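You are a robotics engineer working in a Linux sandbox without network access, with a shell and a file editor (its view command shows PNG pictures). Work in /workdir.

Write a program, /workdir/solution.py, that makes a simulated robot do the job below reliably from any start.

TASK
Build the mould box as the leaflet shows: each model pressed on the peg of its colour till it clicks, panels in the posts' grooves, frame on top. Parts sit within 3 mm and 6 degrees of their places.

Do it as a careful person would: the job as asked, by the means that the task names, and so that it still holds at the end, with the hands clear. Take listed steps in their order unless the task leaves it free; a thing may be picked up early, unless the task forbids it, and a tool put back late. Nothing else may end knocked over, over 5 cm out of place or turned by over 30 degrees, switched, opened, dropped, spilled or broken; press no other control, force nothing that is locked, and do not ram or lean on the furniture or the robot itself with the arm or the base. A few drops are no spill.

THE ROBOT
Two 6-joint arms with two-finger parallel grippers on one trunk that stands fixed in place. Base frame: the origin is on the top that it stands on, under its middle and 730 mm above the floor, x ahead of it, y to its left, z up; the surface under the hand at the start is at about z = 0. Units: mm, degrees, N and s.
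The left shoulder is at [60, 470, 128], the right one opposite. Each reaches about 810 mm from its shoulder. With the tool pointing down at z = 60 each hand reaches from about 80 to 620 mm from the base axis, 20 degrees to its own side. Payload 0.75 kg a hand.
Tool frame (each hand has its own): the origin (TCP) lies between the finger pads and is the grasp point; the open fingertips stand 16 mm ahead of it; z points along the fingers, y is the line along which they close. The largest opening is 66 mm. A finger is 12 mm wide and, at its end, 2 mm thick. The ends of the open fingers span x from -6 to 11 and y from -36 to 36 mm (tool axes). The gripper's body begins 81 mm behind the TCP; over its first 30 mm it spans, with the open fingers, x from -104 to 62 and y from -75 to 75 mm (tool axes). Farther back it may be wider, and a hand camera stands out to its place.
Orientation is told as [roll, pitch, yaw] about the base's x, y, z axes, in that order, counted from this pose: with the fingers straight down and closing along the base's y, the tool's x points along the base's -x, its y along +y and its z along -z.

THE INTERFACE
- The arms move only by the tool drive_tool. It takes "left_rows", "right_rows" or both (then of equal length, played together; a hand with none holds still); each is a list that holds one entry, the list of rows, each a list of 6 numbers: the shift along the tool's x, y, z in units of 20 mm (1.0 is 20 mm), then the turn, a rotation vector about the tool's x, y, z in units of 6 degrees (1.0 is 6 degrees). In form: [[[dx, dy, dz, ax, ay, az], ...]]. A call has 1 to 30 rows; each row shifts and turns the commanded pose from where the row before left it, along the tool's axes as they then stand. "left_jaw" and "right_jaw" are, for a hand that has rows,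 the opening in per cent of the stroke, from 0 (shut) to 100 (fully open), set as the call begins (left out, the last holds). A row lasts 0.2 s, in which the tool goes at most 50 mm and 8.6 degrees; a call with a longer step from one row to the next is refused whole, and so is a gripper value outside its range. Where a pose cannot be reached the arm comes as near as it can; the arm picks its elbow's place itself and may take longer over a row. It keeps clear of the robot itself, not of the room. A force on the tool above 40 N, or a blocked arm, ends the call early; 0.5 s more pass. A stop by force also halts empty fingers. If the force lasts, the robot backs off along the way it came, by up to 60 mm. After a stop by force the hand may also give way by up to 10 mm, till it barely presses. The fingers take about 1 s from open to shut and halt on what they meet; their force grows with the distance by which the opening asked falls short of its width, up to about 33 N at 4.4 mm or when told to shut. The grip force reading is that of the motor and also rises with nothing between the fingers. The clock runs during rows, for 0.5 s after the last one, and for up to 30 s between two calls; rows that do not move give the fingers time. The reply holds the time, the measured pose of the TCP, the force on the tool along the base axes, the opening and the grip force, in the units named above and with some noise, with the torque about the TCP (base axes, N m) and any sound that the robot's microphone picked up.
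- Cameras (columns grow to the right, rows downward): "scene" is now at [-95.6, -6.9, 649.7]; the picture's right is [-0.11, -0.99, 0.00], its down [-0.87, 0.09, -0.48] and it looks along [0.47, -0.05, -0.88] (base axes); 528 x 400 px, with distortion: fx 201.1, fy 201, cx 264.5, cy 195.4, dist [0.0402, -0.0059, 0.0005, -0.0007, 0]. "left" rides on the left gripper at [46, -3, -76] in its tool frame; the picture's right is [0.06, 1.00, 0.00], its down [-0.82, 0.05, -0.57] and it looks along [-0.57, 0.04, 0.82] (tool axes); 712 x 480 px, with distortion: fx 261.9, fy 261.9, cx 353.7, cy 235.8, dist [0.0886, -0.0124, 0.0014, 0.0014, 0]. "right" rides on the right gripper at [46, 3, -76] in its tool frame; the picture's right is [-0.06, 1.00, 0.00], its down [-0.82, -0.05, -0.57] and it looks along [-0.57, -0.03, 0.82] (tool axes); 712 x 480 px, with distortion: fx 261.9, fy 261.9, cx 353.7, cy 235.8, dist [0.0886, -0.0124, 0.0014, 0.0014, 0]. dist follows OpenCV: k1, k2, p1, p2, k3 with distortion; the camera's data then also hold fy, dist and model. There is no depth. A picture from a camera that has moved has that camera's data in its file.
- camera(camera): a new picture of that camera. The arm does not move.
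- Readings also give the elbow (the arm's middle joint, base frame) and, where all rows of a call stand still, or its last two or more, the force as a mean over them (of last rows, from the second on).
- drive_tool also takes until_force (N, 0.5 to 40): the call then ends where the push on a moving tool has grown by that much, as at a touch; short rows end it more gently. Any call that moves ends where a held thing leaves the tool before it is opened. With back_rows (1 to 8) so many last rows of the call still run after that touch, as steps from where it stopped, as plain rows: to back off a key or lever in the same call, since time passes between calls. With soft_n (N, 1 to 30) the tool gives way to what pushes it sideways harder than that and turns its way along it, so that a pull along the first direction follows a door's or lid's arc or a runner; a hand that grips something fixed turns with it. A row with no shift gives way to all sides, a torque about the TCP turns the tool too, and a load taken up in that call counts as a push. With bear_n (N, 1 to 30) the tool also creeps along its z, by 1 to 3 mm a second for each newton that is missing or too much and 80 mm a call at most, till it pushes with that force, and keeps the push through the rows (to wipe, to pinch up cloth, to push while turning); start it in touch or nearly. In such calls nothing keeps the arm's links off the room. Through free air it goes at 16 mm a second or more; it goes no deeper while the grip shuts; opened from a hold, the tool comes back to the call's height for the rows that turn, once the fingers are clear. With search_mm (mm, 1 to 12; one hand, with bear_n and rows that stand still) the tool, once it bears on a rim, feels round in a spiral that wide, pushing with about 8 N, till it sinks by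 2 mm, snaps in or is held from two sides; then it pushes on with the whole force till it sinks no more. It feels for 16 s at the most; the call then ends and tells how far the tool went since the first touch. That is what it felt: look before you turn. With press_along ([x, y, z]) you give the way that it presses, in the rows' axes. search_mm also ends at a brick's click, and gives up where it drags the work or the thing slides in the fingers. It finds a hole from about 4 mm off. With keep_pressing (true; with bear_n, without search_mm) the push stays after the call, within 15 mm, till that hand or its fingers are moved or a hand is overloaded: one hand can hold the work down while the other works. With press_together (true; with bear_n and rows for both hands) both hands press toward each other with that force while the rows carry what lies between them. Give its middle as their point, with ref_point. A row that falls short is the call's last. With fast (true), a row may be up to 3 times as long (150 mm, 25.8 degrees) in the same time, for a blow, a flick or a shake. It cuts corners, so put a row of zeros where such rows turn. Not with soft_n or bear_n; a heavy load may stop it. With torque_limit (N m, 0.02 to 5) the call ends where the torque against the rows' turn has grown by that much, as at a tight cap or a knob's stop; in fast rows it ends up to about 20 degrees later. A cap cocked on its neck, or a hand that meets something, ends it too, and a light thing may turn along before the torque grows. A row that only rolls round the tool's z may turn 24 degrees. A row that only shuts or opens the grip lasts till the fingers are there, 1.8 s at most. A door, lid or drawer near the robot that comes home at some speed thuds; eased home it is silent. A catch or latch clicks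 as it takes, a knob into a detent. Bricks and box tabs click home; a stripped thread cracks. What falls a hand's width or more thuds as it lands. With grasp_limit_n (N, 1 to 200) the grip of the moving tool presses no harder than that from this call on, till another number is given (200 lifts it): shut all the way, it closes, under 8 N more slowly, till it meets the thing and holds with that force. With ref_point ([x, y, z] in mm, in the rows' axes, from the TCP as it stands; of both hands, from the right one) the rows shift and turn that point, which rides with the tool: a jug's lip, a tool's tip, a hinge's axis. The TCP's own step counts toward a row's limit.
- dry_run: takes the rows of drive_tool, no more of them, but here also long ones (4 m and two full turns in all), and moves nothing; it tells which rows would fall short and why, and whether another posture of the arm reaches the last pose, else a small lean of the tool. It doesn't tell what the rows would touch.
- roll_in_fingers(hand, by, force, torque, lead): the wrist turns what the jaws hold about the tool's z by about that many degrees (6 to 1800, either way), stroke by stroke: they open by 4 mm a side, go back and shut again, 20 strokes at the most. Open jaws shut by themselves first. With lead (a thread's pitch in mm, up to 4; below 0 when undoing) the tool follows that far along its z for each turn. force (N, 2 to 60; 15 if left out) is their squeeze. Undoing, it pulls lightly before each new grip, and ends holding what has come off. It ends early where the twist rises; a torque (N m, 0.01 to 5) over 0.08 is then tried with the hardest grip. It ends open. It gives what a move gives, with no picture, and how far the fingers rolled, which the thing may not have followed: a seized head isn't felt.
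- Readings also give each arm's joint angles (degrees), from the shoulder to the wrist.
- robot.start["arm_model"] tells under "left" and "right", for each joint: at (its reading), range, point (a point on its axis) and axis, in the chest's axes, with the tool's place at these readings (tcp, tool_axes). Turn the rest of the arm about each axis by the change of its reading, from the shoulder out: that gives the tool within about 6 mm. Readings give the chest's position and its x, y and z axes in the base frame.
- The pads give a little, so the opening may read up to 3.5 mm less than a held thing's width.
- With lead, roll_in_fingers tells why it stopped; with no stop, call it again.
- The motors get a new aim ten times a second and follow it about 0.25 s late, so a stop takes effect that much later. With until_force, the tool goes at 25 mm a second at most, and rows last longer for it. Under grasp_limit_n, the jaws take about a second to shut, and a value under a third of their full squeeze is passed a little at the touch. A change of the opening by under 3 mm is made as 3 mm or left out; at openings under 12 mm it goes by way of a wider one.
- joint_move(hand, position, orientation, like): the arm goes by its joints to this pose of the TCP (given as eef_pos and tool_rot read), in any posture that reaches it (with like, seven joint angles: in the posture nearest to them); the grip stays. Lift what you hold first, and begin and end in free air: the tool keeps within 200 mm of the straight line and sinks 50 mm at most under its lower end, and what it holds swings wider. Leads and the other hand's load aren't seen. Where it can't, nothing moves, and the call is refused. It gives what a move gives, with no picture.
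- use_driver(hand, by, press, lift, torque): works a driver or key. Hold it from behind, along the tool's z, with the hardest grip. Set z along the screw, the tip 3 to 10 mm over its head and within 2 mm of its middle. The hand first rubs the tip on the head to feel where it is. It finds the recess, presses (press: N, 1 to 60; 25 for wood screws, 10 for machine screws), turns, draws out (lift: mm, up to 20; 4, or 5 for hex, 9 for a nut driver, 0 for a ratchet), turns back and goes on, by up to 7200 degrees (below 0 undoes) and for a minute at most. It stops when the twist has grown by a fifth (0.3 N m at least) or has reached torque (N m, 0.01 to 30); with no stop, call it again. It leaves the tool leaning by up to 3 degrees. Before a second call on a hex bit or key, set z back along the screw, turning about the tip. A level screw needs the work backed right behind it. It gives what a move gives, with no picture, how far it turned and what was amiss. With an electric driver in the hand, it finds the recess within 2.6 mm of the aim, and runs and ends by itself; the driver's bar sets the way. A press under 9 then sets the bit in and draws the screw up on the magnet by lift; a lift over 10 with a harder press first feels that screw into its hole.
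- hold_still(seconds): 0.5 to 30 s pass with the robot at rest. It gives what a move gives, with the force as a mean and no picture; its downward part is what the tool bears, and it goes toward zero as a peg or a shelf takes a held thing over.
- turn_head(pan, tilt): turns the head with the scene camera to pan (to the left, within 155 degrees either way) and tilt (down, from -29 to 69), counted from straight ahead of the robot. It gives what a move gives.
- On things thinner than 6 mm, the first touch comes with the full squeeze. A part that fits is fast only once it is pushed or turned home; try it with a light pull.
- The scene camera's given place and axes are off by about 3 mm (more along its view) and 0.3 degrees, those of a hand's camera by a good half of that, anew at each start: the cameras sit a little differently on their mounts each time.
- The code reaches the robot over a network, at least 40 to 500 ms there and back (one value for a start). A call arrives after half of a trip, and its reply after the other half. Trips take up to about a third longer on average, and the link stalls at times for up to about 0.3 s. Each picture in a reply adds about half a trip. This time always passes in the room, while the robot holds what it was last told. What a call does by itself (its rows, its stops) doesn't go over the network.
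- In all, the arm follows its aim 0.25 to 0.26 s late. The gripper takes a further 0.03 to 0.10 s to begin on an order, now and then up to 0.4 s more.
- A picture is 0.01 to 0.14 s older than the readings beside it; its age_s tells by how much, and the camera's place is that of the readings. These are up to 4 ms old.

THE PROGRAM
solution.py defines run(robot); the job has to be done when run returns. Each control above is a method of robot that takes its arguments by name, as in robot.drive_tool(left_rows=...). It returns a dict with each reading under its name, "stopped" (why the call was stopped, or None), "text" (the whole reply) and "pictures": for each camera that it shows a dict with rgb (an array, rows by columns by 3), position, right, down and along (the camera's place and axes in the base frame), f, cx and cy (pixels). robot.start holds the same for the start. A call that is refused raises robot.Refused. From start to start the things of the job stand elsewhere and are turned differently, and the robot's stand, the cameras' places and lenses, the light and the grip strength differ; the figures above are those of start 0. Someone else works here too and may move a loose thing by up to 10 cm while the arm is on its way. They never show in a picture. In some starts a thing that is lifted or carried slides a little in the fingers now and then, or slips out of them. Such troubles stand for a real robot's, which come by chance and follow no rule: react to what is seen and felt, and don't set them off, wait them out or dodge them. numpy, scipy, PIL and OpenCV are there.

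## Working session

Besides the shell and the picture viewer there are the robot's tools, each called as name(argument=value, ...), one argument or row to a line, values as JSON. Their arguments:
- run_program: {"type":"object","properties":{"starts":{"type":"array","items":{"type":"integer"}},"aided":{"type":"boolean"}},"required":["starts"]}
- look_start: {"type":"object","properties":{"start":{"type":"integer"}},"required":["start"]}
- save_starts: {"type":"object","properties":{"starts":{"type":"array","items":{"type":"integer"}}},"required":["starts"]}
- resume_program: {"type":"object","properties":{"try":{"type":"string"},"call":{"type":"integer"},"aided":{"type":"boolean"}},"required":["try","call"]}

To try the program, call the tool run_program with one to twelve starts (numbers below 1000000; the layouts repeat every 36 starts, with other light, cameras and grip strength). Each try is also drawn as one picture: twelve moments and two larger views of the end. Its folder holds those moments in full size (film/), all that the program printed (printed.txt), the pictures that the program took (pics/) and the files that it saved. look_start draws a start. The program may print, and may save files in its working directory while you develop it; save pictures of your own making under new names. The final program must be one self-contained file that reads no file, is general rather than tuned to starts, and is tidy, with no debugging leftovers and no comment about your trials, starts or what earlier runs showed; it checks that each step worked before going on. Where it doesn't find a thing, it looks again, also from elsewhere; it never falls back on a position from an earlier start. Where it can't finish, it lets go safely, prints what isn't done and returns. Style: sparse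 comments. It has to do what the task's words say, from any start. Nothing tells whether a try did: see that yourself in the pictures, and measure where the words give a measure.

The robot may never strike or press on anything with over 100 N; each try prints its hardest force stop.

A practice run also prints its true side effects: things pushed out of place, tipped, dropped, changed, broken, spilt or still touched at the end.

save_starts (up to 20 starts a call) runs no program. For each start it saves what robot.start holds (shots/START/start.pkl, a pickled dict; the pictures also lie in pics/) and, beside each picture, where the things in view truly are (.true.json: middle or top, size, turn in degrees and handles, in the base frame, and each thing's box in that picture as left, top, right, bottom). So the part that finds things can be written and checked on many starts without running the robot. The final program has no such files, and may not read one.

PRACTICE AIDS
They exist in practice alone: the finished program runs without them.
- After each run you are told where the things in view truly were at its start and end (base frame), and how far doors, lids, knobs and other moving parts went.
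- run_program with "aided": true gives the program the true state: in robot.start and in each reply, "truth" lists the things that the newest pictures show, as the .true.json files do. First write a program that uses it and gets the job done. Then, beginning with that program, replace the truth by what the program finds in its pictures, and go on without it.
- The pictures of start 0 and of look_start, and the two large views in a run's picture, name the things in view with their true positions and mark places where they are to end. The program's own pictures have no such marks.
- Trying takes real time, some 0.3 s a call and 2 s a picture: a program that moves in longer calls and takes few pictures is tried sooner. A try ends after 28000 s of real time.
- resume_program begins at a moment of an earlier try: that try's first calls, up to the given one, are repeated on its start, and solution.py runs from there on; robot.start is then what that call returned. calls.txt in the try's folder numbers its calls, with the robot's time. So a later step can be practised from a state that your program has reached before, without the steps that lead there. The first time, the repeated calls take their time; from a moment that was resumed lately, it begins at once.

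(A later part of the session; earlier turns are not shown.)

```bash
cd /workdir && wc -l src/*.py && cat src/a_math.py src/b_shape.py src/c_parts.py
```

```text
  137 src/a_math.py
  137 src/b_shape.py
  185 src/c_parts.py
  245 src/d_view.py
  245 src/e_plan.py
  210 src/f_arm.py
  237 src/g_job.py
  241 src/h_work.py
  247 src/i_job.py
 1884 total
"""Builds the mould box: models on their pegs, posts, long panels, short panels, frame."""
import contextlib
import copy
import functools
import itertools

import cv2
import numpy as np
from scipy.optimize import least_squares
from scipy.spatial import ConvexHull
from scipy.spatial.distance import cdist
from scipy.spatial.transform import Rotation

norm = np.linalg.norm
inv = np.linalg.inv


# ---------------------------------------------------------------- poses (mm, degrees)

def turn(axis, angle):
    a = np.radians(np.asarray(angle, float))
    i, j = (axis + 1) % 3, (axis + 2) % 3
    T = np.zeros(a.shape + (4, 4))
    T[..., axis, axis] = T[..., 3, 3] = 1
    T[..., i, i] = T[..., j, j] = np.cos(a)
    T[..., j, i], T[..., i, j] = np.sin(a), -np.sin(a)
    return T


def rx(angle):
    return turn(0, angle)


def ry(angle):
    return turn(1, angle)


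def rz(angle):
    return turn(2, angle)


def pose(R, p):
    T = np.eye(4)
    T[:3, :3], T[:3, 3] = R, p
    return T


def shift(x=0.0, y=0.0, z=0.0):
    return pose(np.eye(3), (x, y, z))


def twist(d):
    return pose(Rotation.from_rotvec(np.radians(d[3:])).as_matrix(), d[:3])


def untwist(T):
    return np.r_[T[:3, 3], Rotation.from_matrix(T[:3, :3]).as_rotvec(degrees=True)]


def apply(T, points):
    offset = T[..., None, :3, 3] if T.ndim > 2 else T[:3, 3]
    return np.asarray(points, float) @ np.swapaxes(T[..., :3, :3], -1, -2) + offset


def nudge(T, d):
    """T shifted along, and turned about its own origin round, the world's axes."""
    return pose(twist(d)[:3, :3] @ T[:3, :3], T[:3, 3] + d[:3])


def about(point, turned):
    return shift(*point) @ turned @ shift(*-point)


def change(A, B):
    """The nudge that takes A to B."""
    return np.r_[B[:3, 3] - A[:3, 3], untwist(B @ inv(A))[3:]]


def heading(v):
    return np.degrees(np.arctan2(v[1], v[0]))


def levelled(T, z):
    return shift(T[0, 3], T[1, 3], z) @ rz(heading(T[:3, 0]))


def angle_between(a, b):
    return np.degrees(np.arctan2(norm(np.cross(a, b)), np.dot(a, b)))


# ---------------------------------------------------------------- arm kinematics

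DOWN = ry(180)
UPPER, FORE, HAND, CRANK = 305.85, 300.0, 199.7, 11.23
LIMITS = np.array([[-170, 170], [-100, 66], [26, 172], [-168, 168], [14, 120], [-168, 168]])


def links(sign, q):
    q = np.asarray(q, float)
    waist = shift(60, -470 * sign, 128) @ rz(sign * q[..., 0])
    shoulder = waist @ ry(q[..., 1])
    elbow = shoulder @ shift(59.55, 0, 300) @ ry(q[..., 2])
    forearm = elbow @ shift(z=FORE) @ rz(sign * q[..., 3])
    wrist = forearm @ ry(q[..., 4])
    return waist, shoulder, elbow, forearm, wrist, wrist @ shift(z=HAND) @ rz(sign * q[..., 5])


def forward(sign, q):
    return links(sign, q)[-1]


def inverse(sign, T):
    d = T[..., :3, 3] - T[..., :3, 2] * HAND - [60, -470 * sign, 128]
    waist = np.degrees(np.arctan2(d[..., 1], d[..., 0]))
    bend = np.arccos(np.clip(((d * d).sum(-1) - UPPER ** 2 - FORE ** 2) / (2 * UPPER * FORE), -1, 1))
    lean = np.arctan2(np.hypot(d[..., 0], d[..., 1]), d[..., 2])
    lean = np.degrees(lean - np.arctan2(FORE * np.sin(bend), UPPER + FORE * np.cos(bend)))
    bend = np.degrees(bend)
    M = ry(-lean - bend) @ rz(-waist) @ T
    return np.stack([sign * waist, lean - CRANK, bend + CRANK,
                     sign * np.degrees(np.arctan2(M[..., 1, 2], M[..., 0, 2])),
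                     np.degrees(np.arccos(np.clip(M[..., 2, 2], -1, 1))),
                     sign * np.degrees(np.arctan2(M[..., 2, 1], -M[..., 2, 0]))], -1)


def jacobian(sign, q, point):
    """The nudge that each joint's degree gives to a point riding on the tool."""
    frames = links(sign, q)
    axes = np.array([T[:3, k] * (sign if k == 2 else 1) for T, k in zip(frames, (2, 1, 1, 2, 1, 2))])
    levers = point - np.array([T[:3, 3] for T in frames])
    return np.c_[np.radians(np.cross(axes, levers)), axes].T


def within_limits(q):
    return np.minimum(q - LIMITS[:, 0], LIMITS[:, 1] - q).min(-1)


# ---------------------------------------------------------------- shapes

def segment(a, b, spacing):
    """Points along a straight edge, each with the piece of edge that it stands for."""
    a, b = np.array(a, float), np.array(b, float)
    n = max(2, int(norm(b - a) / spacing))
    t = (np.arange(n) + 0.75) / (n + 0.5)
    return np.c_[a + (b - a) * t[:, None], np.tile((b - a) / n, (n, 1))]


def outline(corners, z, spacing):
    return np.vstack([segment((*a, z), (*b, z), spacing) for a, b in zip(corners, np.roll(corners, -1, 0))])


def prism(corners, z0, z1, spacing):
    uprights = [segment((*c, z0), (*c, z1), 1.5 * spacing) for c in corners]
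    return np.vstack([outline(corners, z0, spacing), outline(corners, z1, spacing)] + uprights)


def rectangle(hx, hy, x=0.0, y=0.0):
    return np.array([(-hx, -hy), (hx, -hy), (hx, hy), (-hx, hy)], float) + (x, y)


def circle(r, z, n, x=0.0, y=0.0):
    step = 2 * np.pi / n
    c, s = r * np.cos(np.arange(n) * step), r * np.sin(np.arange(n) * step)
    return np.c_[x + c, y + s, np.full(n, z), -s * step, c * step, np.zeros(n)]


def block(x0, x1, y0, y1, z0, z1):
    return np.array(list(itertools.product((x0, x1), (y0, y1), (z0, z1))), float)


class Lathe:
    """A round body on the z axis through (x, y), given as (radius, height) from the bottom up."""

    def __init__(self, profile, x=0.0, y=0.0):
        self.profile, self.centre = np.array(profile, float), np.array([x, y, 0.0])

    def hulls(self):
        rings = [circle(r, z, 12)[:, :3] + self.centre for r, z in self.profile]
        return [np.vstack([a, b]) for a, b in zip(rings, rings[1:]) if abs(a[0, 2] - b[0, 2]) > 0.3]

    def edges(self, eye):
        """Creases and contour as seen from eye."""
        eye = eye - self.centre
        p = np.vstack([[0, self.profile[0, 1]], self.profile, [0, self.profile[-1, 1]]])
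        along = np.diff(p, axis=0)
        length = norm(along, axis=1)
        normal = along[:, ::-1] * [1, -1] / length[:, None]
        found = []
        for (r, z), below, above in zip(self.profile, normal, normal[1:]):
            ring = circle(r, z, int(10 + 2.4 * r))
            facing = np.c_[ring[:, :2] @ eye[:2] / r - r, np.full(len(ring), eye[2] - z)]
            a, b = facing @ below > 0, facing @ above > 0
            found.append(ring[(a != b) | (a & b & (below @ above < 0.75))])
        for start, d, n, size in zip(p, along, normal, length):
            cosine = (start[0] * n[0] - n[1] * (eye[2] - start[1])) / (n[0] * np.hypot(*eye[:2]) + 1e-9)
            if abs(cosine) < 1 and size > 1.2:
                for a in np.arctan2(eye[1], eye[0]) + np.arccos(cosine) * np.array([1, -1]):
                    ends = [(r * np.cos(a), r * np.sin(a), z) for r, z in (start, start + d)]
                    found.append(segment(*ends, 1.5))
        return np.vstack(found) + np.r_[self.centre, 0, 0, 0]


def planes(points):
    return np.unique(ConvexHull(points).equations.round(4), axis=0)


class Shape:
    """Edges to look for, and convex pieces that hide what lies behind them."""

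    def __init__(self, lines=np.zeros((0, 6)), hulls=(), lathes=(), grey=1.0):
        self.lines, self.lathes, self.grey = lines, lathes, grey
        self.hulls = list(hulls) + [h for lathe in lathes for h in lathe.hulls()]
        faces = [planes(h) for h in self.hulls]
        self.first = np.cumsum([0] + [len(f) for f in faces])[:-1]
        self.faces = np.vstack(faces)
        self.corners = np.vstack(self.hulls)
        self.low, self.high = self.corners.min(0), self.corners.max(0)
        self.middle, self.radius = (self.low + self.high) / 2, norm(self.high - self.low) / 2

    def hides(self, eye, points, margin=-0.12):
        rays = points - eye
        hidden = norm(np.cross(rays, self.middle - eye), axis=1) < (self.radius + 2) * norm(rays, axis=1)
        at_eye = self.faces[:, :3] @ eye + self.faces[:, 3] - margin
        rate = rays[hidden] @ self.faces[:, :3].T
        t = -at_eye / np.where(abs(rate) < 1e-9, 1e-9, rate)
        enters = np.maximum.reduceat(np.where(rate <= -1e-9, t, 0), self.first, axis=1)
        leaves = np.minimum.reduceat(np.where(rate > -1e-9, t, 1), self.first, axis=1)
        hidden[hidden] = (np.maximum(enters, 0) < np.minimum(leaves, 1)).any(1)
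        return hidden

    def edges(self, eye):
        found = np.vstack([self.lines] + [lathe.edges(eye) for lathe in self.lathes])
        return found[~self.hides(eye, found[:, :3])]


class Group:
    """Shapes that stand fixed to each other, seen as one."""

    def __init__(self, members):
        self.members = [(shape, T, inv(T)) for shape, T in members]
        self.middle, self.radius, self.grey = members[0][0].middle, members[0][0].radius, members[0][0].grey

    def hides(self, eye, points, margin=-0.12):
        return np.any([shape.hides(apply(back, eye), apply(back, points), margin)
                       for shape, _, back in self.members], 0)

    def edges(self, eye):
        found = []
        for shape, T, back in self.members:
            own = shape.edges(apply(back, eye))
            found.append(np.c_[apply(T, own[:, :3]), own[:, 3:] @ T[:3, :3].T])
        found = np.vstack(found)
        return found[~self.hides(eye, found[:, :3])]


def box(x0, x1, y0, y1, z0, z1):
    """A piece of bulk to keep clear of: pose, half sizes, radius round its z."""
    return shift((x0 + x1) / 2, (y0 + y1) / 2, (z0 + z1) / 2), abs(np.array([x1 - x0, y1 - y0, z1 - z0])) / 2, 0


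def drum(r, z0, z1, x=0.0, y=0.0):
    return shift(x, y, (z0 + z1) / 2), np.array([0, 0, (z1 - z0) / 2]), r


def corners_of(piece):
    T, (x, y, z), r = piece
    rim = (rectangle(x, y)[:, None] + circle(r, 0, 12 if r else 1)[:, :2]).reshape(-1, 2)
    return apply(T, [(*p, side * z) for p in rim for side in (1, -1)])


def moved(T, bulk):
    return [(T @ at, half, r) for at, half, r in bulk]


# ---------------------------------------------------------------- the kit

BASE_TOP, SOCKET, PEG, PIN, WALL = 16.0, 10.0, 7.0, 9.0, 52.0
CORNERS = rectangle(70, 50)
PEGS = {"red": -38.0, "purple": 0.0, "yellow": 38.0}
PAD_MIDDLE, TIP = 2.5, 16.0


class Grip:
    """The tool's pose on a part: the pads pinch at point, with the fingertips overhang beyond it."""

    def __init__(self, point, turned, overhang, width, cost, on_table=False):
        self.T = shift(*point) @ turned @ DOWN @ shift(-PAD_MIDDLE, 0, overhang - TIP)
        self.width, self.cost, self.on_table = width, cost, on_table
        self.opening = min(width + 15, 66)

    def altered(self, **changes):
        other = copy.copy(self)
        vars(other).update(changes)
        return other


class Kind:
    """What is known of one sort of thing.

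    rests: how it can lie on a level top; same: its symmetries; seats: its places on the base;
    entry: how far above a seat it begins to engage; patch: its colour, and that patch's radius and heights;
    makeshifts: grips for when none of the usual ones will do; sure: the share of its edges that a good fit shows."""

    def __init__(self, name, patch, shape, bulk, rests=(np.eye(4),), same=(np.eye(4),), grips=(), seats=(), entry=0.0,
                 makeshifts=(), sure=0.55):
        self.name, self.patch, self.shape, self.bulk, self.sure = name, patch, shape, bulk, sure
        lever = max(0.5, np.radians(norm(shape.high[:2])))
        self.weight = np.array([1, 1, 0.4, lever, lever, lever if len(shape.lines) else 0.03])
        self.same, self.grips, self.seats, self.entry = np.array(same), grips, seats, entry
        self.makeshifts = [*makeshifts] + [grip.altered(opening=grip.width + 7, cost=grip.cost + 1) for grip in [*grips, *makeshifts]]
        self.rests = []
        for R in rests:
            x, y, _ = apply(R, shape.middle)
            self.rests.append(shift(-x, -y, -apply(R, shape.corners)[:, 2].min()) @ R)


def base_kind():
    hole = 11.5
    lines = [prism(rectangle(95, 75), -BASE_TOP, 0, 4)]
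    lines += [prism(rectangle(hole, hole, *corner), -SOCKET + 0.3, 0, 2) for corner in CORNERS]
    lines += [circle(12, 0.4, 32, x) for x in PEGS.values()]
    hulls = [block(hole - 70, 70 - hole, -75, 75, -BASE_TOP, 0), block(-95, 95, hole - 50, 50 - hole, -BASE_TOP, 0)]
    for k in (1, -1):
        hulls += [block(-95, 95, k * 75, k * (50 + hole), -BASE_TOP, 0), block(k * 95, k * (70 + hole), -75, 75, -BASE_TOP, 0)]
    bulk = [box(-95, 95, -75, 75, -BASE_TOP, 0)] + [drum(3, 0, PEG, x) for x in PEGS.values()]
    return Kind("base", ("purple", 12, [BASE_TOP]), Shape(np.vstack(lines), hulls), bulk)


def model_kind(name, colour, profile, tilt, pinch, bulk):
    def width_at(z):
        return 2 * np.interp(z, *np.array(profile).T[::-1])

    costs = {0: 0.3, 20: 0.2, 38: 0, 45: 0, 52: 0.1, 60: 0.5, 75: 0.3, 90: 0, 110: 0.5, 135: 1}
    grips = [Grip((0, 0, pinch), ry(side * lean), 7, width_at(pinch), cost)
             for lean, cost in costs.items() for side in ((1, -1) if lean else (1,))]
    height = profile[-1][1]
    by_foot = [Grip((0, 0, 4.5), ry(lean), 6, 16, 1) for lean in (-135, -110, -90, -60, 60, 90, 110, 135)]
    by_head = [Grip((0, 0, height - 4), ry(lean), 4, width_at(height - 4), 1.5) for lean in (-60, -45, 45, 60)]
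    by_ends = [Grip((x, 0, height / 2), rx(side), overhang, height, 1.5 + abs(x) / 3)
               for side in (90, -90) for x, overhang in ((0, 6), (-4, 3), (4, 3))]
    return Kind(name, (colour, 13, [13]), Shape(lathes=[Lathe(profile)], grey=0.4), bulk, (ry(tilt), np.eye(4), rx(180)),
                rz(np.arange(0, 360, 15)), grips, [shift(PEGS[colour])], PEG, by_foot + by_head + by_ends)


def post_kind():
    h, w, d, top = 11, 3.2, 6.1, WALL + SOCKET
    section = np.array([(-h, -h), (h, -h), (h, -w), (d, -w), (d, w), (h, w), (h, h), (w, h), (w, d), (-w, d), (-w, h), (-h, h)])
    hulls = [block(-h, d, -h, d, 0, top), block(0, h, -h, -w, 0, top), block(-h, -w, 0, h, 0, top), block(w, h, w, h, 0, top)]
    pin = Lathe([(4.5, top), (4.5, top + PIN - 1.2), (3.3, top + PIN)])
    costs = {0: 0, -15: 0.2, -30: 0.6, -42: 1.2, -50: 2, 15: 0.6, 30: 1.8, 45: 2.6}
    grips = [Grip((0, 0, 51), rz(yaw) @ ry(lean), 9, 22, cost) for yaw in (0, 90, 180, 270) for lean, cost in costs.items()]
    lying = [Grip((0, 0, z), rz(yaw) @ ry(lean), 6, 22, 1) for yaw in (0, 90, 180, 270)
             for z, lean in ((53, -45), (53, 45), (53, -58), (53, 58), (50, 90), (50, -90), (31, 90), (31, -90), (10, 120), (10, -120))]
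    return Kind("post", ("dark", 12, [12, 35, 58]), Shape(prism(section, 0, top, 2), hulls, [pin]),
                [box(-h, h, -h, h, 0, top), drum(4.5, top, top + PIN)],
                [np.eye(4)] + [ry(90) @ rz(a) for a in (0, 90, 180, 270)], grips=grips,
                seats=[shift(*corner, -SOCKET) @ rz(90 * i) for i, corner in enumerate(CORNERS)], entry=SOCKET, makeshifts=lying)


def panel_kind(name, half, seats):
    extent = (-half, half, -2.5, 2.5, 0, WALL)
    flip = shift(z=WALL) @ ry(180)
    costs = {0: 0, -15: 0.2, -30: 0.6, -42: 1.4, 15: 0.3, 30: 0.9, 42: 1.8}
    grips = [Grip((x, 0, WALL - 11), ry(lean), 9, 5, cost + (x / 20) ** 2)
             for x in (0, -18, 18, -33, 33) for lean, cost in costs.items()]
    across = [Grip((x, 0, WALL / 2), rx(90) @ ry(lean), 1.6, WALL, 1 + abs(lean) / 20, on_table=True)
              for x in (0, -16, 16) for lean in (0, -20, 20)]
    return Kind(name, ("blue", 40, [25]), Shape(prism(rectangle(half, 2.5), 0, WALL, 3), [block(*extent)], grey=0.5), [box(*extent)],
                (np.eye(4), rx(90)), (np.eye(4), rz(180), flip, flip @ rz(180)), grips, seats, WALL, across, sure=0.62)


def frame_kind():
    top = 10.7
    pieces = [(12, 12, *corner) for corner in CORNERS]
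    bars = [(58, 7, 0, 50), (58, 7, 0, -50), (7, 38, 70, 0), (7, 38, -70, 0)]
    lines = [prism(rectangle(*piece), 0, top, 3) for piece in pieces] + [circle(5.2, top, 16, *corner) for corner in CORNERS]
    lines += [outline(rectangle(*bar), z, 4) for bar in bars for z in (0.2, top - 0.2)]
    extents = [(x - hx, x + hx, y - hy, y + hy, 0, top) for hx, hy, x, y in pieces + bars]
    flip = shift(z=top) @ ry(180)
    grips = [Grip(point, rz(yaw + back) @ ry(lean), 3.2 - abs(lean) / 25, 14, cost + abs(lean) / 25)
             for point, yaw, cost in (((0, 50, 5), 0, 0), ((70, 0, 5), 90, 0.6))
             for back in (0, 180) for lean in (0, -15, 15, -28, 28)]
    return Kind("frame", ("orange", 90, [9]), Shape(np.vstack(lines), [block(*e) for e in extents], grey=0.5), [box(*e) for e in extents],
                same=(np.eye(4), rz(180), flip, flip @ rz(180)), grips=grips, seats=[shift(z=WALL)], entry=PIN, sure=0.66)


def leaflet_kind():
    cells = [segment((0, y, 14), (0, y, 276), 10) for y in (-101, 1, 102)] + [segment((0, -200, 146), (0, 200, 146), 10)]
    squares = [outline(rectangle(*r), 0, 6)[:, [2, 1, 0, 5, 4, 3]] for r in ((149, 209, 155, 0), (36, 44, 70, -150))]
    lines = np.vstack(cells + squares)
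    lean = ry(26.5)
    shape = Shape(np.c_[apply(lean, lines[:, :3]), apply(lean, lines[:, 3:])], [apply(lean, block(0.3, 3, -211, 211, 0, 305))])
    return Kind("leaflet", None, shape, moved(lean, [box(-4, 110, -216, 216, 0, 310)]))


BASE, POST, FRAME, LEAFLET = base_kind(), post_kind(), frame_kind(), leaflet_kind()
MODELS = [
    model_kind("cask", "purple", [(8, 0), (8, 9), (9.2, 9), (11.1, 11.5), (12.2, 18), (12.3, 26.2), (11, 33.5), (9.2, 35)],
               79, 22, [drum(12.1, 0, 35)]),
    model_kind("buoy", "red", [(8, 0), (8, 9), (12.5, 12.2), (13.1, 16), (12.5, 19), (7.2, 21.8), (3.2, 33), (4.4, 34), (3, 39)],
               90, 15.5, [drum(12.8, 0, 21), drum(6.5, 21, 39)]),
    model_kind("capstan", "yellow", [(8, 0), (8, 9), (12, 9), (12, 13), (8, 15), (6.1, 22.8), (7, 28), (11.3, 30.4), (11.1, 34), (6, 35.5)],
               93, 12, [drum(12, 0, 36)]),
]
LONG = panel_kind("long panel", 63.5, [shift(0, y) for y in (-50, 50)])
SHORT = panel_kind("short panel", 43.5, [shift(x) @ rz(90) for x in (-70, 70)])
PANELS = [LONG, SHORT]
ORDER = [*MODELS, POST, *PANELS, FRAME]
RACK = Kind("slotted block", ("blue", 70, [35]), Shape(prism(rectangle(36, 72), 0, 22, 4), [block(-36, 36, -72, 72, 0, 22)], grey=0.5),
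            [box(-36, 36, -72, 72, 0, 22)])
SLOTS = [(kind, shift(0, y, 8)) for kind, y in ((SHORT, -54), (SHORT, -18), (LONG, 18), (LONG, 54))]


# ---------------------------------------------------------------- the robot's own bulk

# a finger from its tip back: z, x from and to, y of the inner and the outer face
FINGER = np.array([(16, -1.5, 6.5, 0, 1.5), (-30, -19, 20, 3.5, 20), (-45, -25, 29, 4.5, 24),
                   (-55, -29, 32, 5.3, 25), (-64, -29, 30, 6, 25), (-75, -29, 22, 6, 25)])
BODY = np.array([(x, y, -85, 19) for x in (-21, 0, 19) for y in np.linspace(-66, 66, 7)]
                + [(0, y, -103, 34) for y in (-52, -18, 18, 52)]
                + [(48, 0, -79, 19), (-87, 0, -119, 42), (-50, 0, -120, 27), (0, 0, -135, 46), (0, 0, -170, 48)])


def finger_shape(opening):
    one = np.array([(x, y + opening / 2, z) for z, *sizes in FINGER for x in sizes[:2] for y in sizes[2:]])
    return Shape(hulls=[one, one * [1, -1, 1]])


def finger_balls(opening):
    balls = []
    for z in (14.5, 11, 6, 0, -7, -15, -24, -34, -45, -57):
        x0, x1, y0, y1 = (np.interp(-z, -FINGER[:, 0], column) for column in FINGER.T[1:])
        r = (y1 - y0) / 2
        balls += [(x, side * (opening / 2 + y0 + r), z, r) for x in np.linspace(x0 + r, x1 - r, 3) for side in (1, -1)]
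    return np.array(balls)


@functools.lru_cache(maxsize=None)
def hand_balls(opening):
    return np.vstack([finger_balls(opening), BODY])


def arm_balls(sign, q):
    """Centres and radii of balls round the upper arm (the first five), forearm and wrist."""
    _, shoulder, elbow, _, wrist, _ = links(sign, q)
    centres = [apply(shoulder, [(0, 0, 20), (0, 0, 110), (0, 0, 180), (0, 0, 250), (25, 0, 300)]),
               apply(elbow, [(0, 0, z) for z in (0, 60, 120, 180, 240)]), apply(wrist, [(0, 0, 0)])]
    return np.concatenate(centres, -2), np.array([60, 36, 36, 36, 50, 52, 42, 36, 42, 46, 52.0])


PLINTH = [drum(68, 0, 150), box(-190, -40, -58, 58, 0, 75)] + [(rz(a) @ shift(z=10), np.array([102, 42, 10]), 0) for a in (0, 45, 90, 135)]
PLINTHS = moved(shift(60, -470), PLINTH) + moved(shift(60, 470), PLINTH)
# round the shoulders the robot refuses to take a hand, going by its readings
KEEP_OUT = [(shift(60, y, 37) @ rz(a), np.array([118 if a % 90 else 113, 46, 38]), 0) for y in (-470, 470) for a in (0, 45, 90, 135)]
MAST = [drum(50, 0, 70)] + moved(shift(z=50) @ ry(-9), [box(-30, 30, -30, 30, 0, 700)])
SURROUNDINGS = [box(-300, 900, -900, -580, 0, 900), box(552, 900, -600, -270, 0, 135), box(585, 900, -600, 900, 0, 60),
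                box(190, 600, 462, 900, 0, 70), box(470, 900, 520, 1000, 0, 270)]
```

```bash
cd /workdir && cat src/d_view.py
```

```text
# ---------------------------------------------------------------- pictures

OPPONENT = np.array([[0.577, 0.577, 0.577], [0.707, -0.707, 0], [0.408, 0.408, -0.816]], np.float32)
# middle hue, its spread, least saturation
HUES = {"red": (2, 10, 0.4), "orange": (19, 7, 0.52), "yellow": (49, 9, 0.38), "blue": (203, 20, 0.28), "purple": (265, 25, 0.22)}


def camera_pose(picture):
    R = np.c_[picture["right"], picture["down"], picture["along"]]
    return pose(Rotation.from_matrix(R).as_matrix(), picture["position"])


def white_of(picture):
    pixels = cv2.blur(picture["rgb"].astype(np.float32), (5, 5)).reshape(-1, 3)[::7]
    pale = pixels[pixels.min(1) >= 0.75 * pixels.max(1)]
    low, high = np.percentile(pale.sum(1), [70, 92])
    return pale[(pale.sum(1) >= low) & (pale.sum(1) <= high)].mean(0)


def sample(image, pixels):
    return cv2.remap(image, pixels.astype(np.float32), None, cv2.INTER_LINEAR, borderMode=cv2.BORDER_REPLICATE)


class View:
    """One picture, its camera's pose T, and the things known to stand in the way: (owner, shape, pose)."""

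    def __init__(self, picture, T, white):
        self.T, self.blockers, self.least_grey = T, [], 0
        self.f = np.array([picture["f"], picture["fy"]])
        self.c = np.array([picture["cx"], picture["cy"]])
        self.dist = np.array(picture["dist"], float)
        self.load((picture["rgb"] * 160.0 / white).astype(np.float32))

    def load(self, rgb):
        self.raw, self.rgb = rgb, cv2.GaussianBlur(rgb, (0, 0), 0.7)
        self.image = self.rgb @ OPPONENT.T
        self.size = np.array(rgb.shape[1::-1])
        self.grain = 1.0 + 1.6 * np.median(norm(np.diff(self.image, axis=1), axis=2))
        self.ridges = {}

    def coarse(self):
        small = copy.copy(self)
        small.f, small.c = self.f / 4, (self.c - 1.5) / 4
        small.load(cv2.resize(self.rgb, None, fx=0.25, fy=0.25, interpolation=cv2.INTER_AREA))
        return small

    def in_hand(self, tool):
        """The view counted from the tool, with the shade between the fingers lightened."""
        other, back = copy.copy(self), inv(tool)
        other.T, other.blockers = back @ self.T, [(owner, shape, back @ T) for owner, shape, T in self.blockers]
        other.load(np.sqrt(640 * np.maximum(self.raw, 1)))
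        other.least_grey = 1
        return other

    def project(self, points):
        p = (points - self.T[:3, 3]) @ self.T[:3, :3]
        depth = np.maximum(p[..., 2], 1e-3)
        x, y = p[..., 0] / depth, p[..., 1] / depth
        r = np.minimum(x * x + y * y, 4)
        k1, k2, p1, p2, k3 = self.dist
        return np.stack([x * k + 2 * p1 * x * y + p2 * (r + 2 * x * x),
                         y * k + p1 * (r + 2 * y * y) + 2 * p2 * x * y], -1) * self.f + self.c

    def scale(self, point):
        """Millimetres per pixel."""
        return max((point - self.T[:3, 3]) @ self.T[:3, 2], 20.0) / self.f[0]

    def sees(self, points, but=()):
        uv = self.project(points)
        seen = ((uv > 3) & (uv < self.size - 4)).all(1)
        for owner, shape, T in self.blockers:
            if seen.any() and owner not in but:
                back = inv(T)
                seen[seen] = ~shape.hides(apply(back, self.T[:3, 3]), apply(back, points[seen]), 0.6)
        return seen

    def likeness(self, colour):
        hue, saturation, value = cv2.split(cv2.cvtColor(self.rgb / 160, cv2.COLOR_RGB2HSV))
        if colour == "dark":
            return np.clip((0.62 - value) / 0.16, 0, 1) * np.clip((0.34 - saturation) / 0.1, 0, 1)
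        middle, spread, least = HUES[colour]
        near = np.clip(1.7 - abs((hue - middle + 180) % 360 - 180) / spread, 0, 1)
        return near * np.clip((saturation - least) / 0.15 + 0.5, 0, 1) * (value > 0.12)

    def tint(self, colour, points):
        return sample(self.likeness(colour), self.project(points)[None])[0]

    def cover(self, hulls, balls=()):
        """The part of the picture that these convex pieces and balls take up."""
        mask = np.zeros(self.rgb.shape[:2], np.uint8)
        for hull in hulls:
            uv = self.project(hull[(hull - self.T[:3, 3]) @ self.T[:3, 2] > 8])
            if len(uv) > 2:
                cv2.fillConvexPoly(mask, cv2.convexHull(np.clip(uv, -5000, 5000).round().astype(np.int32)), 1)
        for *centre, r in balls:
            uv = np.clip(self.project(np.array(centre)), -5000, 5000)
            cv2.circle(mask, (int(uv[0]), int(uv[1])), int(1.1 * r / self.scale(np.array(centre))), 1, -1)
        return cv2.dilate(mask, np.ones((3, 3), np.uint8), iterations=int(self.f[0] / 120)) > 0

    def spots(self, colour, radius, heights, area, covered):
        """Places (x, y) in the area where a patch of that colour and about that radius stands out, best first."""
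        cell, rim = 3, 30
        x, y = np.meshgrid(np.arange(area[0] - rim, area[1] + rim, cell), np.arange(area[2] - rim, area[3] + rim, cell))
        like = np.pad((self.likeness(colour) * ~covered)[1:-1, 1:-1], 1)
        top = np.mean([sample(like, self.project(np.stack([x, y, np.full(x.shape, z)], -1))) for z in heights], 0)
        score = cv2.GaussianBlur(top, (0, 0), 0.6 * radius / cell) - cv2.GaussianBlur(top, (0, 0), 1.7 * radius / cell)
        width = 2 * int(1.5 * radius / cell) + 1
        peaks = (score >= cv2.dilate(score, np.ones((width, width), np.uint8))) & (score > 0.015)
        peaks &= (x >= area[0]) & (x <= area[1]) & (y >= area[2]) & (y <= area[3])
        return sorted(zip(score[peaks], np.c_[x[peaks], y[peaks]]), key=lambda entry: -entry[0])

    def edges(self, shape, T, but=()):
        """The shape's visible edge points (own frame), with their pixels, normals and lengths in the picture."""
        found = shape.edges(apply(inv(T), self.T[:3, 3]))
        found = found[self.sees(apply(T, found[:, :3]), but)]
        uv = self.project(apply(T, found[:, :3]))
        along = self.project(apply(T, found[:, :3] + 0.1 * found[:, 3:])) - uv
        length = norm(along, axis=1) + 1e-9
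        return found[:, :3], uv, along[:, ::-1] * [1, -1] / length[:, None], np.minimum(10 * length, 12)

    def nearest_edges(self, uv, normal, reach, grey):
        """Distance along each normal to the likeliest edge, and its strength over the grain."""
        t = np.arange(-reach - 1, reach + 1.01, 0.5)
        across = uv[:, None] + normal[:, None] * t[:, None]
        side = (normal[:, ::-1] * [1, -1])[:, None]
        profile = sum(sample(self.image, across + k * side) for k in (-1, 0, 1)) * np.array([max(grey, self.least_grey), 1, 1]) / 3
        slope, t = norm(profile[:, 2:] - profile[:, :-2], axis=2), t[1:-1]
        peak = (slope[:, 1:-1] >= slope[:, :-2]) & (slope[:, 1:-1] > slope[:, 2:])
        capped = np.minimum(slope[:, 1:-1], 4 * self.grain) + 0.15 * slope[:, 1:-1]
        i = np.argmax(capped * peak * np.exp(-0.5 * (t[1:-1] / (0.7 * reach)) ** 2), 1) + 1
        row = np.arange(len(i))
        a, b, c = slope[row, i - 1], slope[row, i], slope[row, i + 1]
        fine = np.clip(0.25 * (c - a) / np.maximum(2 * b - a - c, 1e-6), -0.25, 0.25)
        return t[i] + fine, b * peak[row, i - 1] / self.grain

    def ridge(self, grey):
        """Edge strength for eight directions, for trying many poses at once."""
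        if grey not in self.ridges:
            image = self.image * np.array([max(grey, self.least_grey), 1, 1], np.float32)
            gx, gy = (cv2.Sobel(image, -1, i, 1 - i) / 8 for i in (1, 0))
            xx, xy, yy = (gx * gx).sum(2), (gx * gy).sum(2), (gy * gy).sum(2)
            maps = []
            for a in np.arange(8) * np.pi / 8:
                aligned = (xx - yy) * np.cos(2 * a) + 2 * xy * np.sin(2 * a)
                maps.append(cv2.GaussianBlur(aligned / (xx + yy + 2 * self.grain ** 2), (0, 0), 0.7))
            self.ridges[grey] = np.array(maps, np.float32)
        return self.ridges[grey]

    def support(self, shape, uv, normal):
        way = np.round(np.arctan2(normal[:, 1], normal[:, 0]) * 8 / np.pi).astype(int) % 8
        at = np.clip(np.round(uv).astype(int), 0, self.size - 1)
        return self.ridge(shape.grey)[way, at[..., 1], at[..., 0]]


class Fit:
    """A pose, the share of the expected edges that the pictures show there, and their length in pixels."""

    def __init__(self, T, share=0.0, length=0.0, spread=None):
        self.T, self.share, self.length, self.spread = T, share, length, spread
        self.evidence = (share - 0.3) * length


def best_of(fits):
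    return max(fits, key=lambda found: found.evidence if found.length else -np.inf, default=Fit(np.eye(4)))


def fit(views, shape, T, slack, but=(), prior=None, reaches=(4, 2.5, 1.5, 1.5)):
    """Lays the shape's edges on the pictures'. slack: the spread of the pose about prior, per world axis."""
    prior, weight = T if prior is None else prior, 1 / np.array(slack, float) ** 2
    for reach in reaches:
        terms = []
        for view in views:
            points, uv, normal, length = view.edges(shape, T, but)
            if len(points):
                miss, strength = view.nearest_edges(uv, normal, reach, shape.grey)
                world = apply(T, points)
                moves = [np.tile(e, (len(world), 1)) for e in np.eye(3)]
                moves += [np.cross(np.radians(e), world - T[:3, 3]) for e in np.eye(3)]
                J = [((view.project(world + 0.01 * m) - uv) * normal).sum(1) * 100 for m in moves]
                terms.append(np.c_[np.array(J).T, miss, strength, length])
        if sum(map(len, terms)) < 8:
            return Fit(T)
        terms = np.vstack(terms)
        J, (miss, strength, length) = terms[:, :6], terms[:, 6:].T
        trust = np.clip((strength - 0.7) / 2.5, 0, 1) * length / (4 + length.sum() / 400)
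        d, back = np.zeros(6), change(T, prior)
        for width in reach * np.array([0.7, 0.45, 0.3, 0.25, 0.25]):
            w = trust / (1 + ((miss - J @ d) / width) ** 2)
            spread = inv(J.T @ (J * w[:, None]) + np.diag(weight))
            d = spread @ (J.T @ (w * miss) + weight * back)
        T = nudge(T, d)
        met = np.clip(strength - 0.6, 0, 1) * np.exp(-((miss - J @ d) / 0.9) ** 2)
    return Fit(T, met @ length / length.sum(), length.sum(), spread)


def search(view, shape, poses, span, but=(), axes=(0, 1)):
    """Slides each of the poses along the two axes by up to span; returns the best place of each, best first."""
    step = 1.4 * view.scale(poses[0][:3, 3])
    steps = np.arange(-int(span / step), int(span / step) + 1) * step
    grid = np.array(list(itertools.product(steps, steps))) @ np.eye(3)[list(axes)]
    ranked = []
    for T in poses:
        points, uv, normal, length = view.edges(shape, T, but)
        if len(points) >= 12:
            skip = int(2 * len(points) / min(length.sum(), 400)) + 1
            pixels = view.project(apply(T, points[::skip]) + grid[:, None])
            score = view.support(shape, pixels, normal[::skip]) @ length[::skip] * skip
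            ranked.append((score.max(), shift(*grid[score.argmax()]) @ T))
    return [T for _, T in sorted(ranked, key=lambda entry: -entry[0])]


def refit_held(view, shape, local, prior, slack, but, far):
    """The part's pose in the fingers, and whether it has left its prior, as it fits clearly better swung or slid."""
    stayed, fits, ranked = fit([view], shape, local, slack, but, prior), [], []
    slides = np.array([(x, 0, z) for x in np.arange(-far, far + 0.1, 0.6) for z in np.arange(-9, 13, 1.5)])
    for angle in range(-48, 49, 4):
        T = about(np.array([PAD_MIDDLE, 0, 10]), ry(angle)) @ local
        points, _, normal, length = (column[::2] for column in view.edges(shape, T, but))
        tried = slides[norm(slides, axis=1) < (far + 5 if abs(angle) < 10 else 3)]
        if len(points) >= 8:
            score = view.support(shape, view.project(apply(T, points) + tried[:, None]), normal) @ length / length.sum()
            score -= 0.004 * norm(tried, axis=1)
            ranked.append((score.max(), shift(*tried[score.argmax()]) @ T))
    for _, T in sorted(ranked, key=lambda entry: -entry[0])[:4]:
        fits.append(fit([view], shape, T, (1.5, 1, 1.5, 1, 2, 1), but, reaches=(3, 2, 1.5)))

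    def worth(found):
        gone = norm(apply(found.T, shape.corners) - apply(stayed.T, shape.corners), axis=1).mean()
        return found.share - (found is not stayed) * (0.05 + 0.012 * min(gone, 10))

    found = max([stayed] + fits, key=worth)
    return found, found is not stayed


def track(view, shape, poses, span, slack, but=(), axes=(0, 1)):
    """The best fit near any of the poses; a thing that is large in the picture is first sought in a coarse copy."""
    large = shape.radius > 90 * view.scale(apply(poses[0], shape.middle))
    first, fits = view.coarse() if large else view, []
    for prior in search(first, shape, poses, span, but, axes)[:3]:
        T = fit([first], shape, prior, slack, but).T if large else prior
        fits.append(fit([view], shape, T, slack, but, prior))
    return best_of(fits)
```

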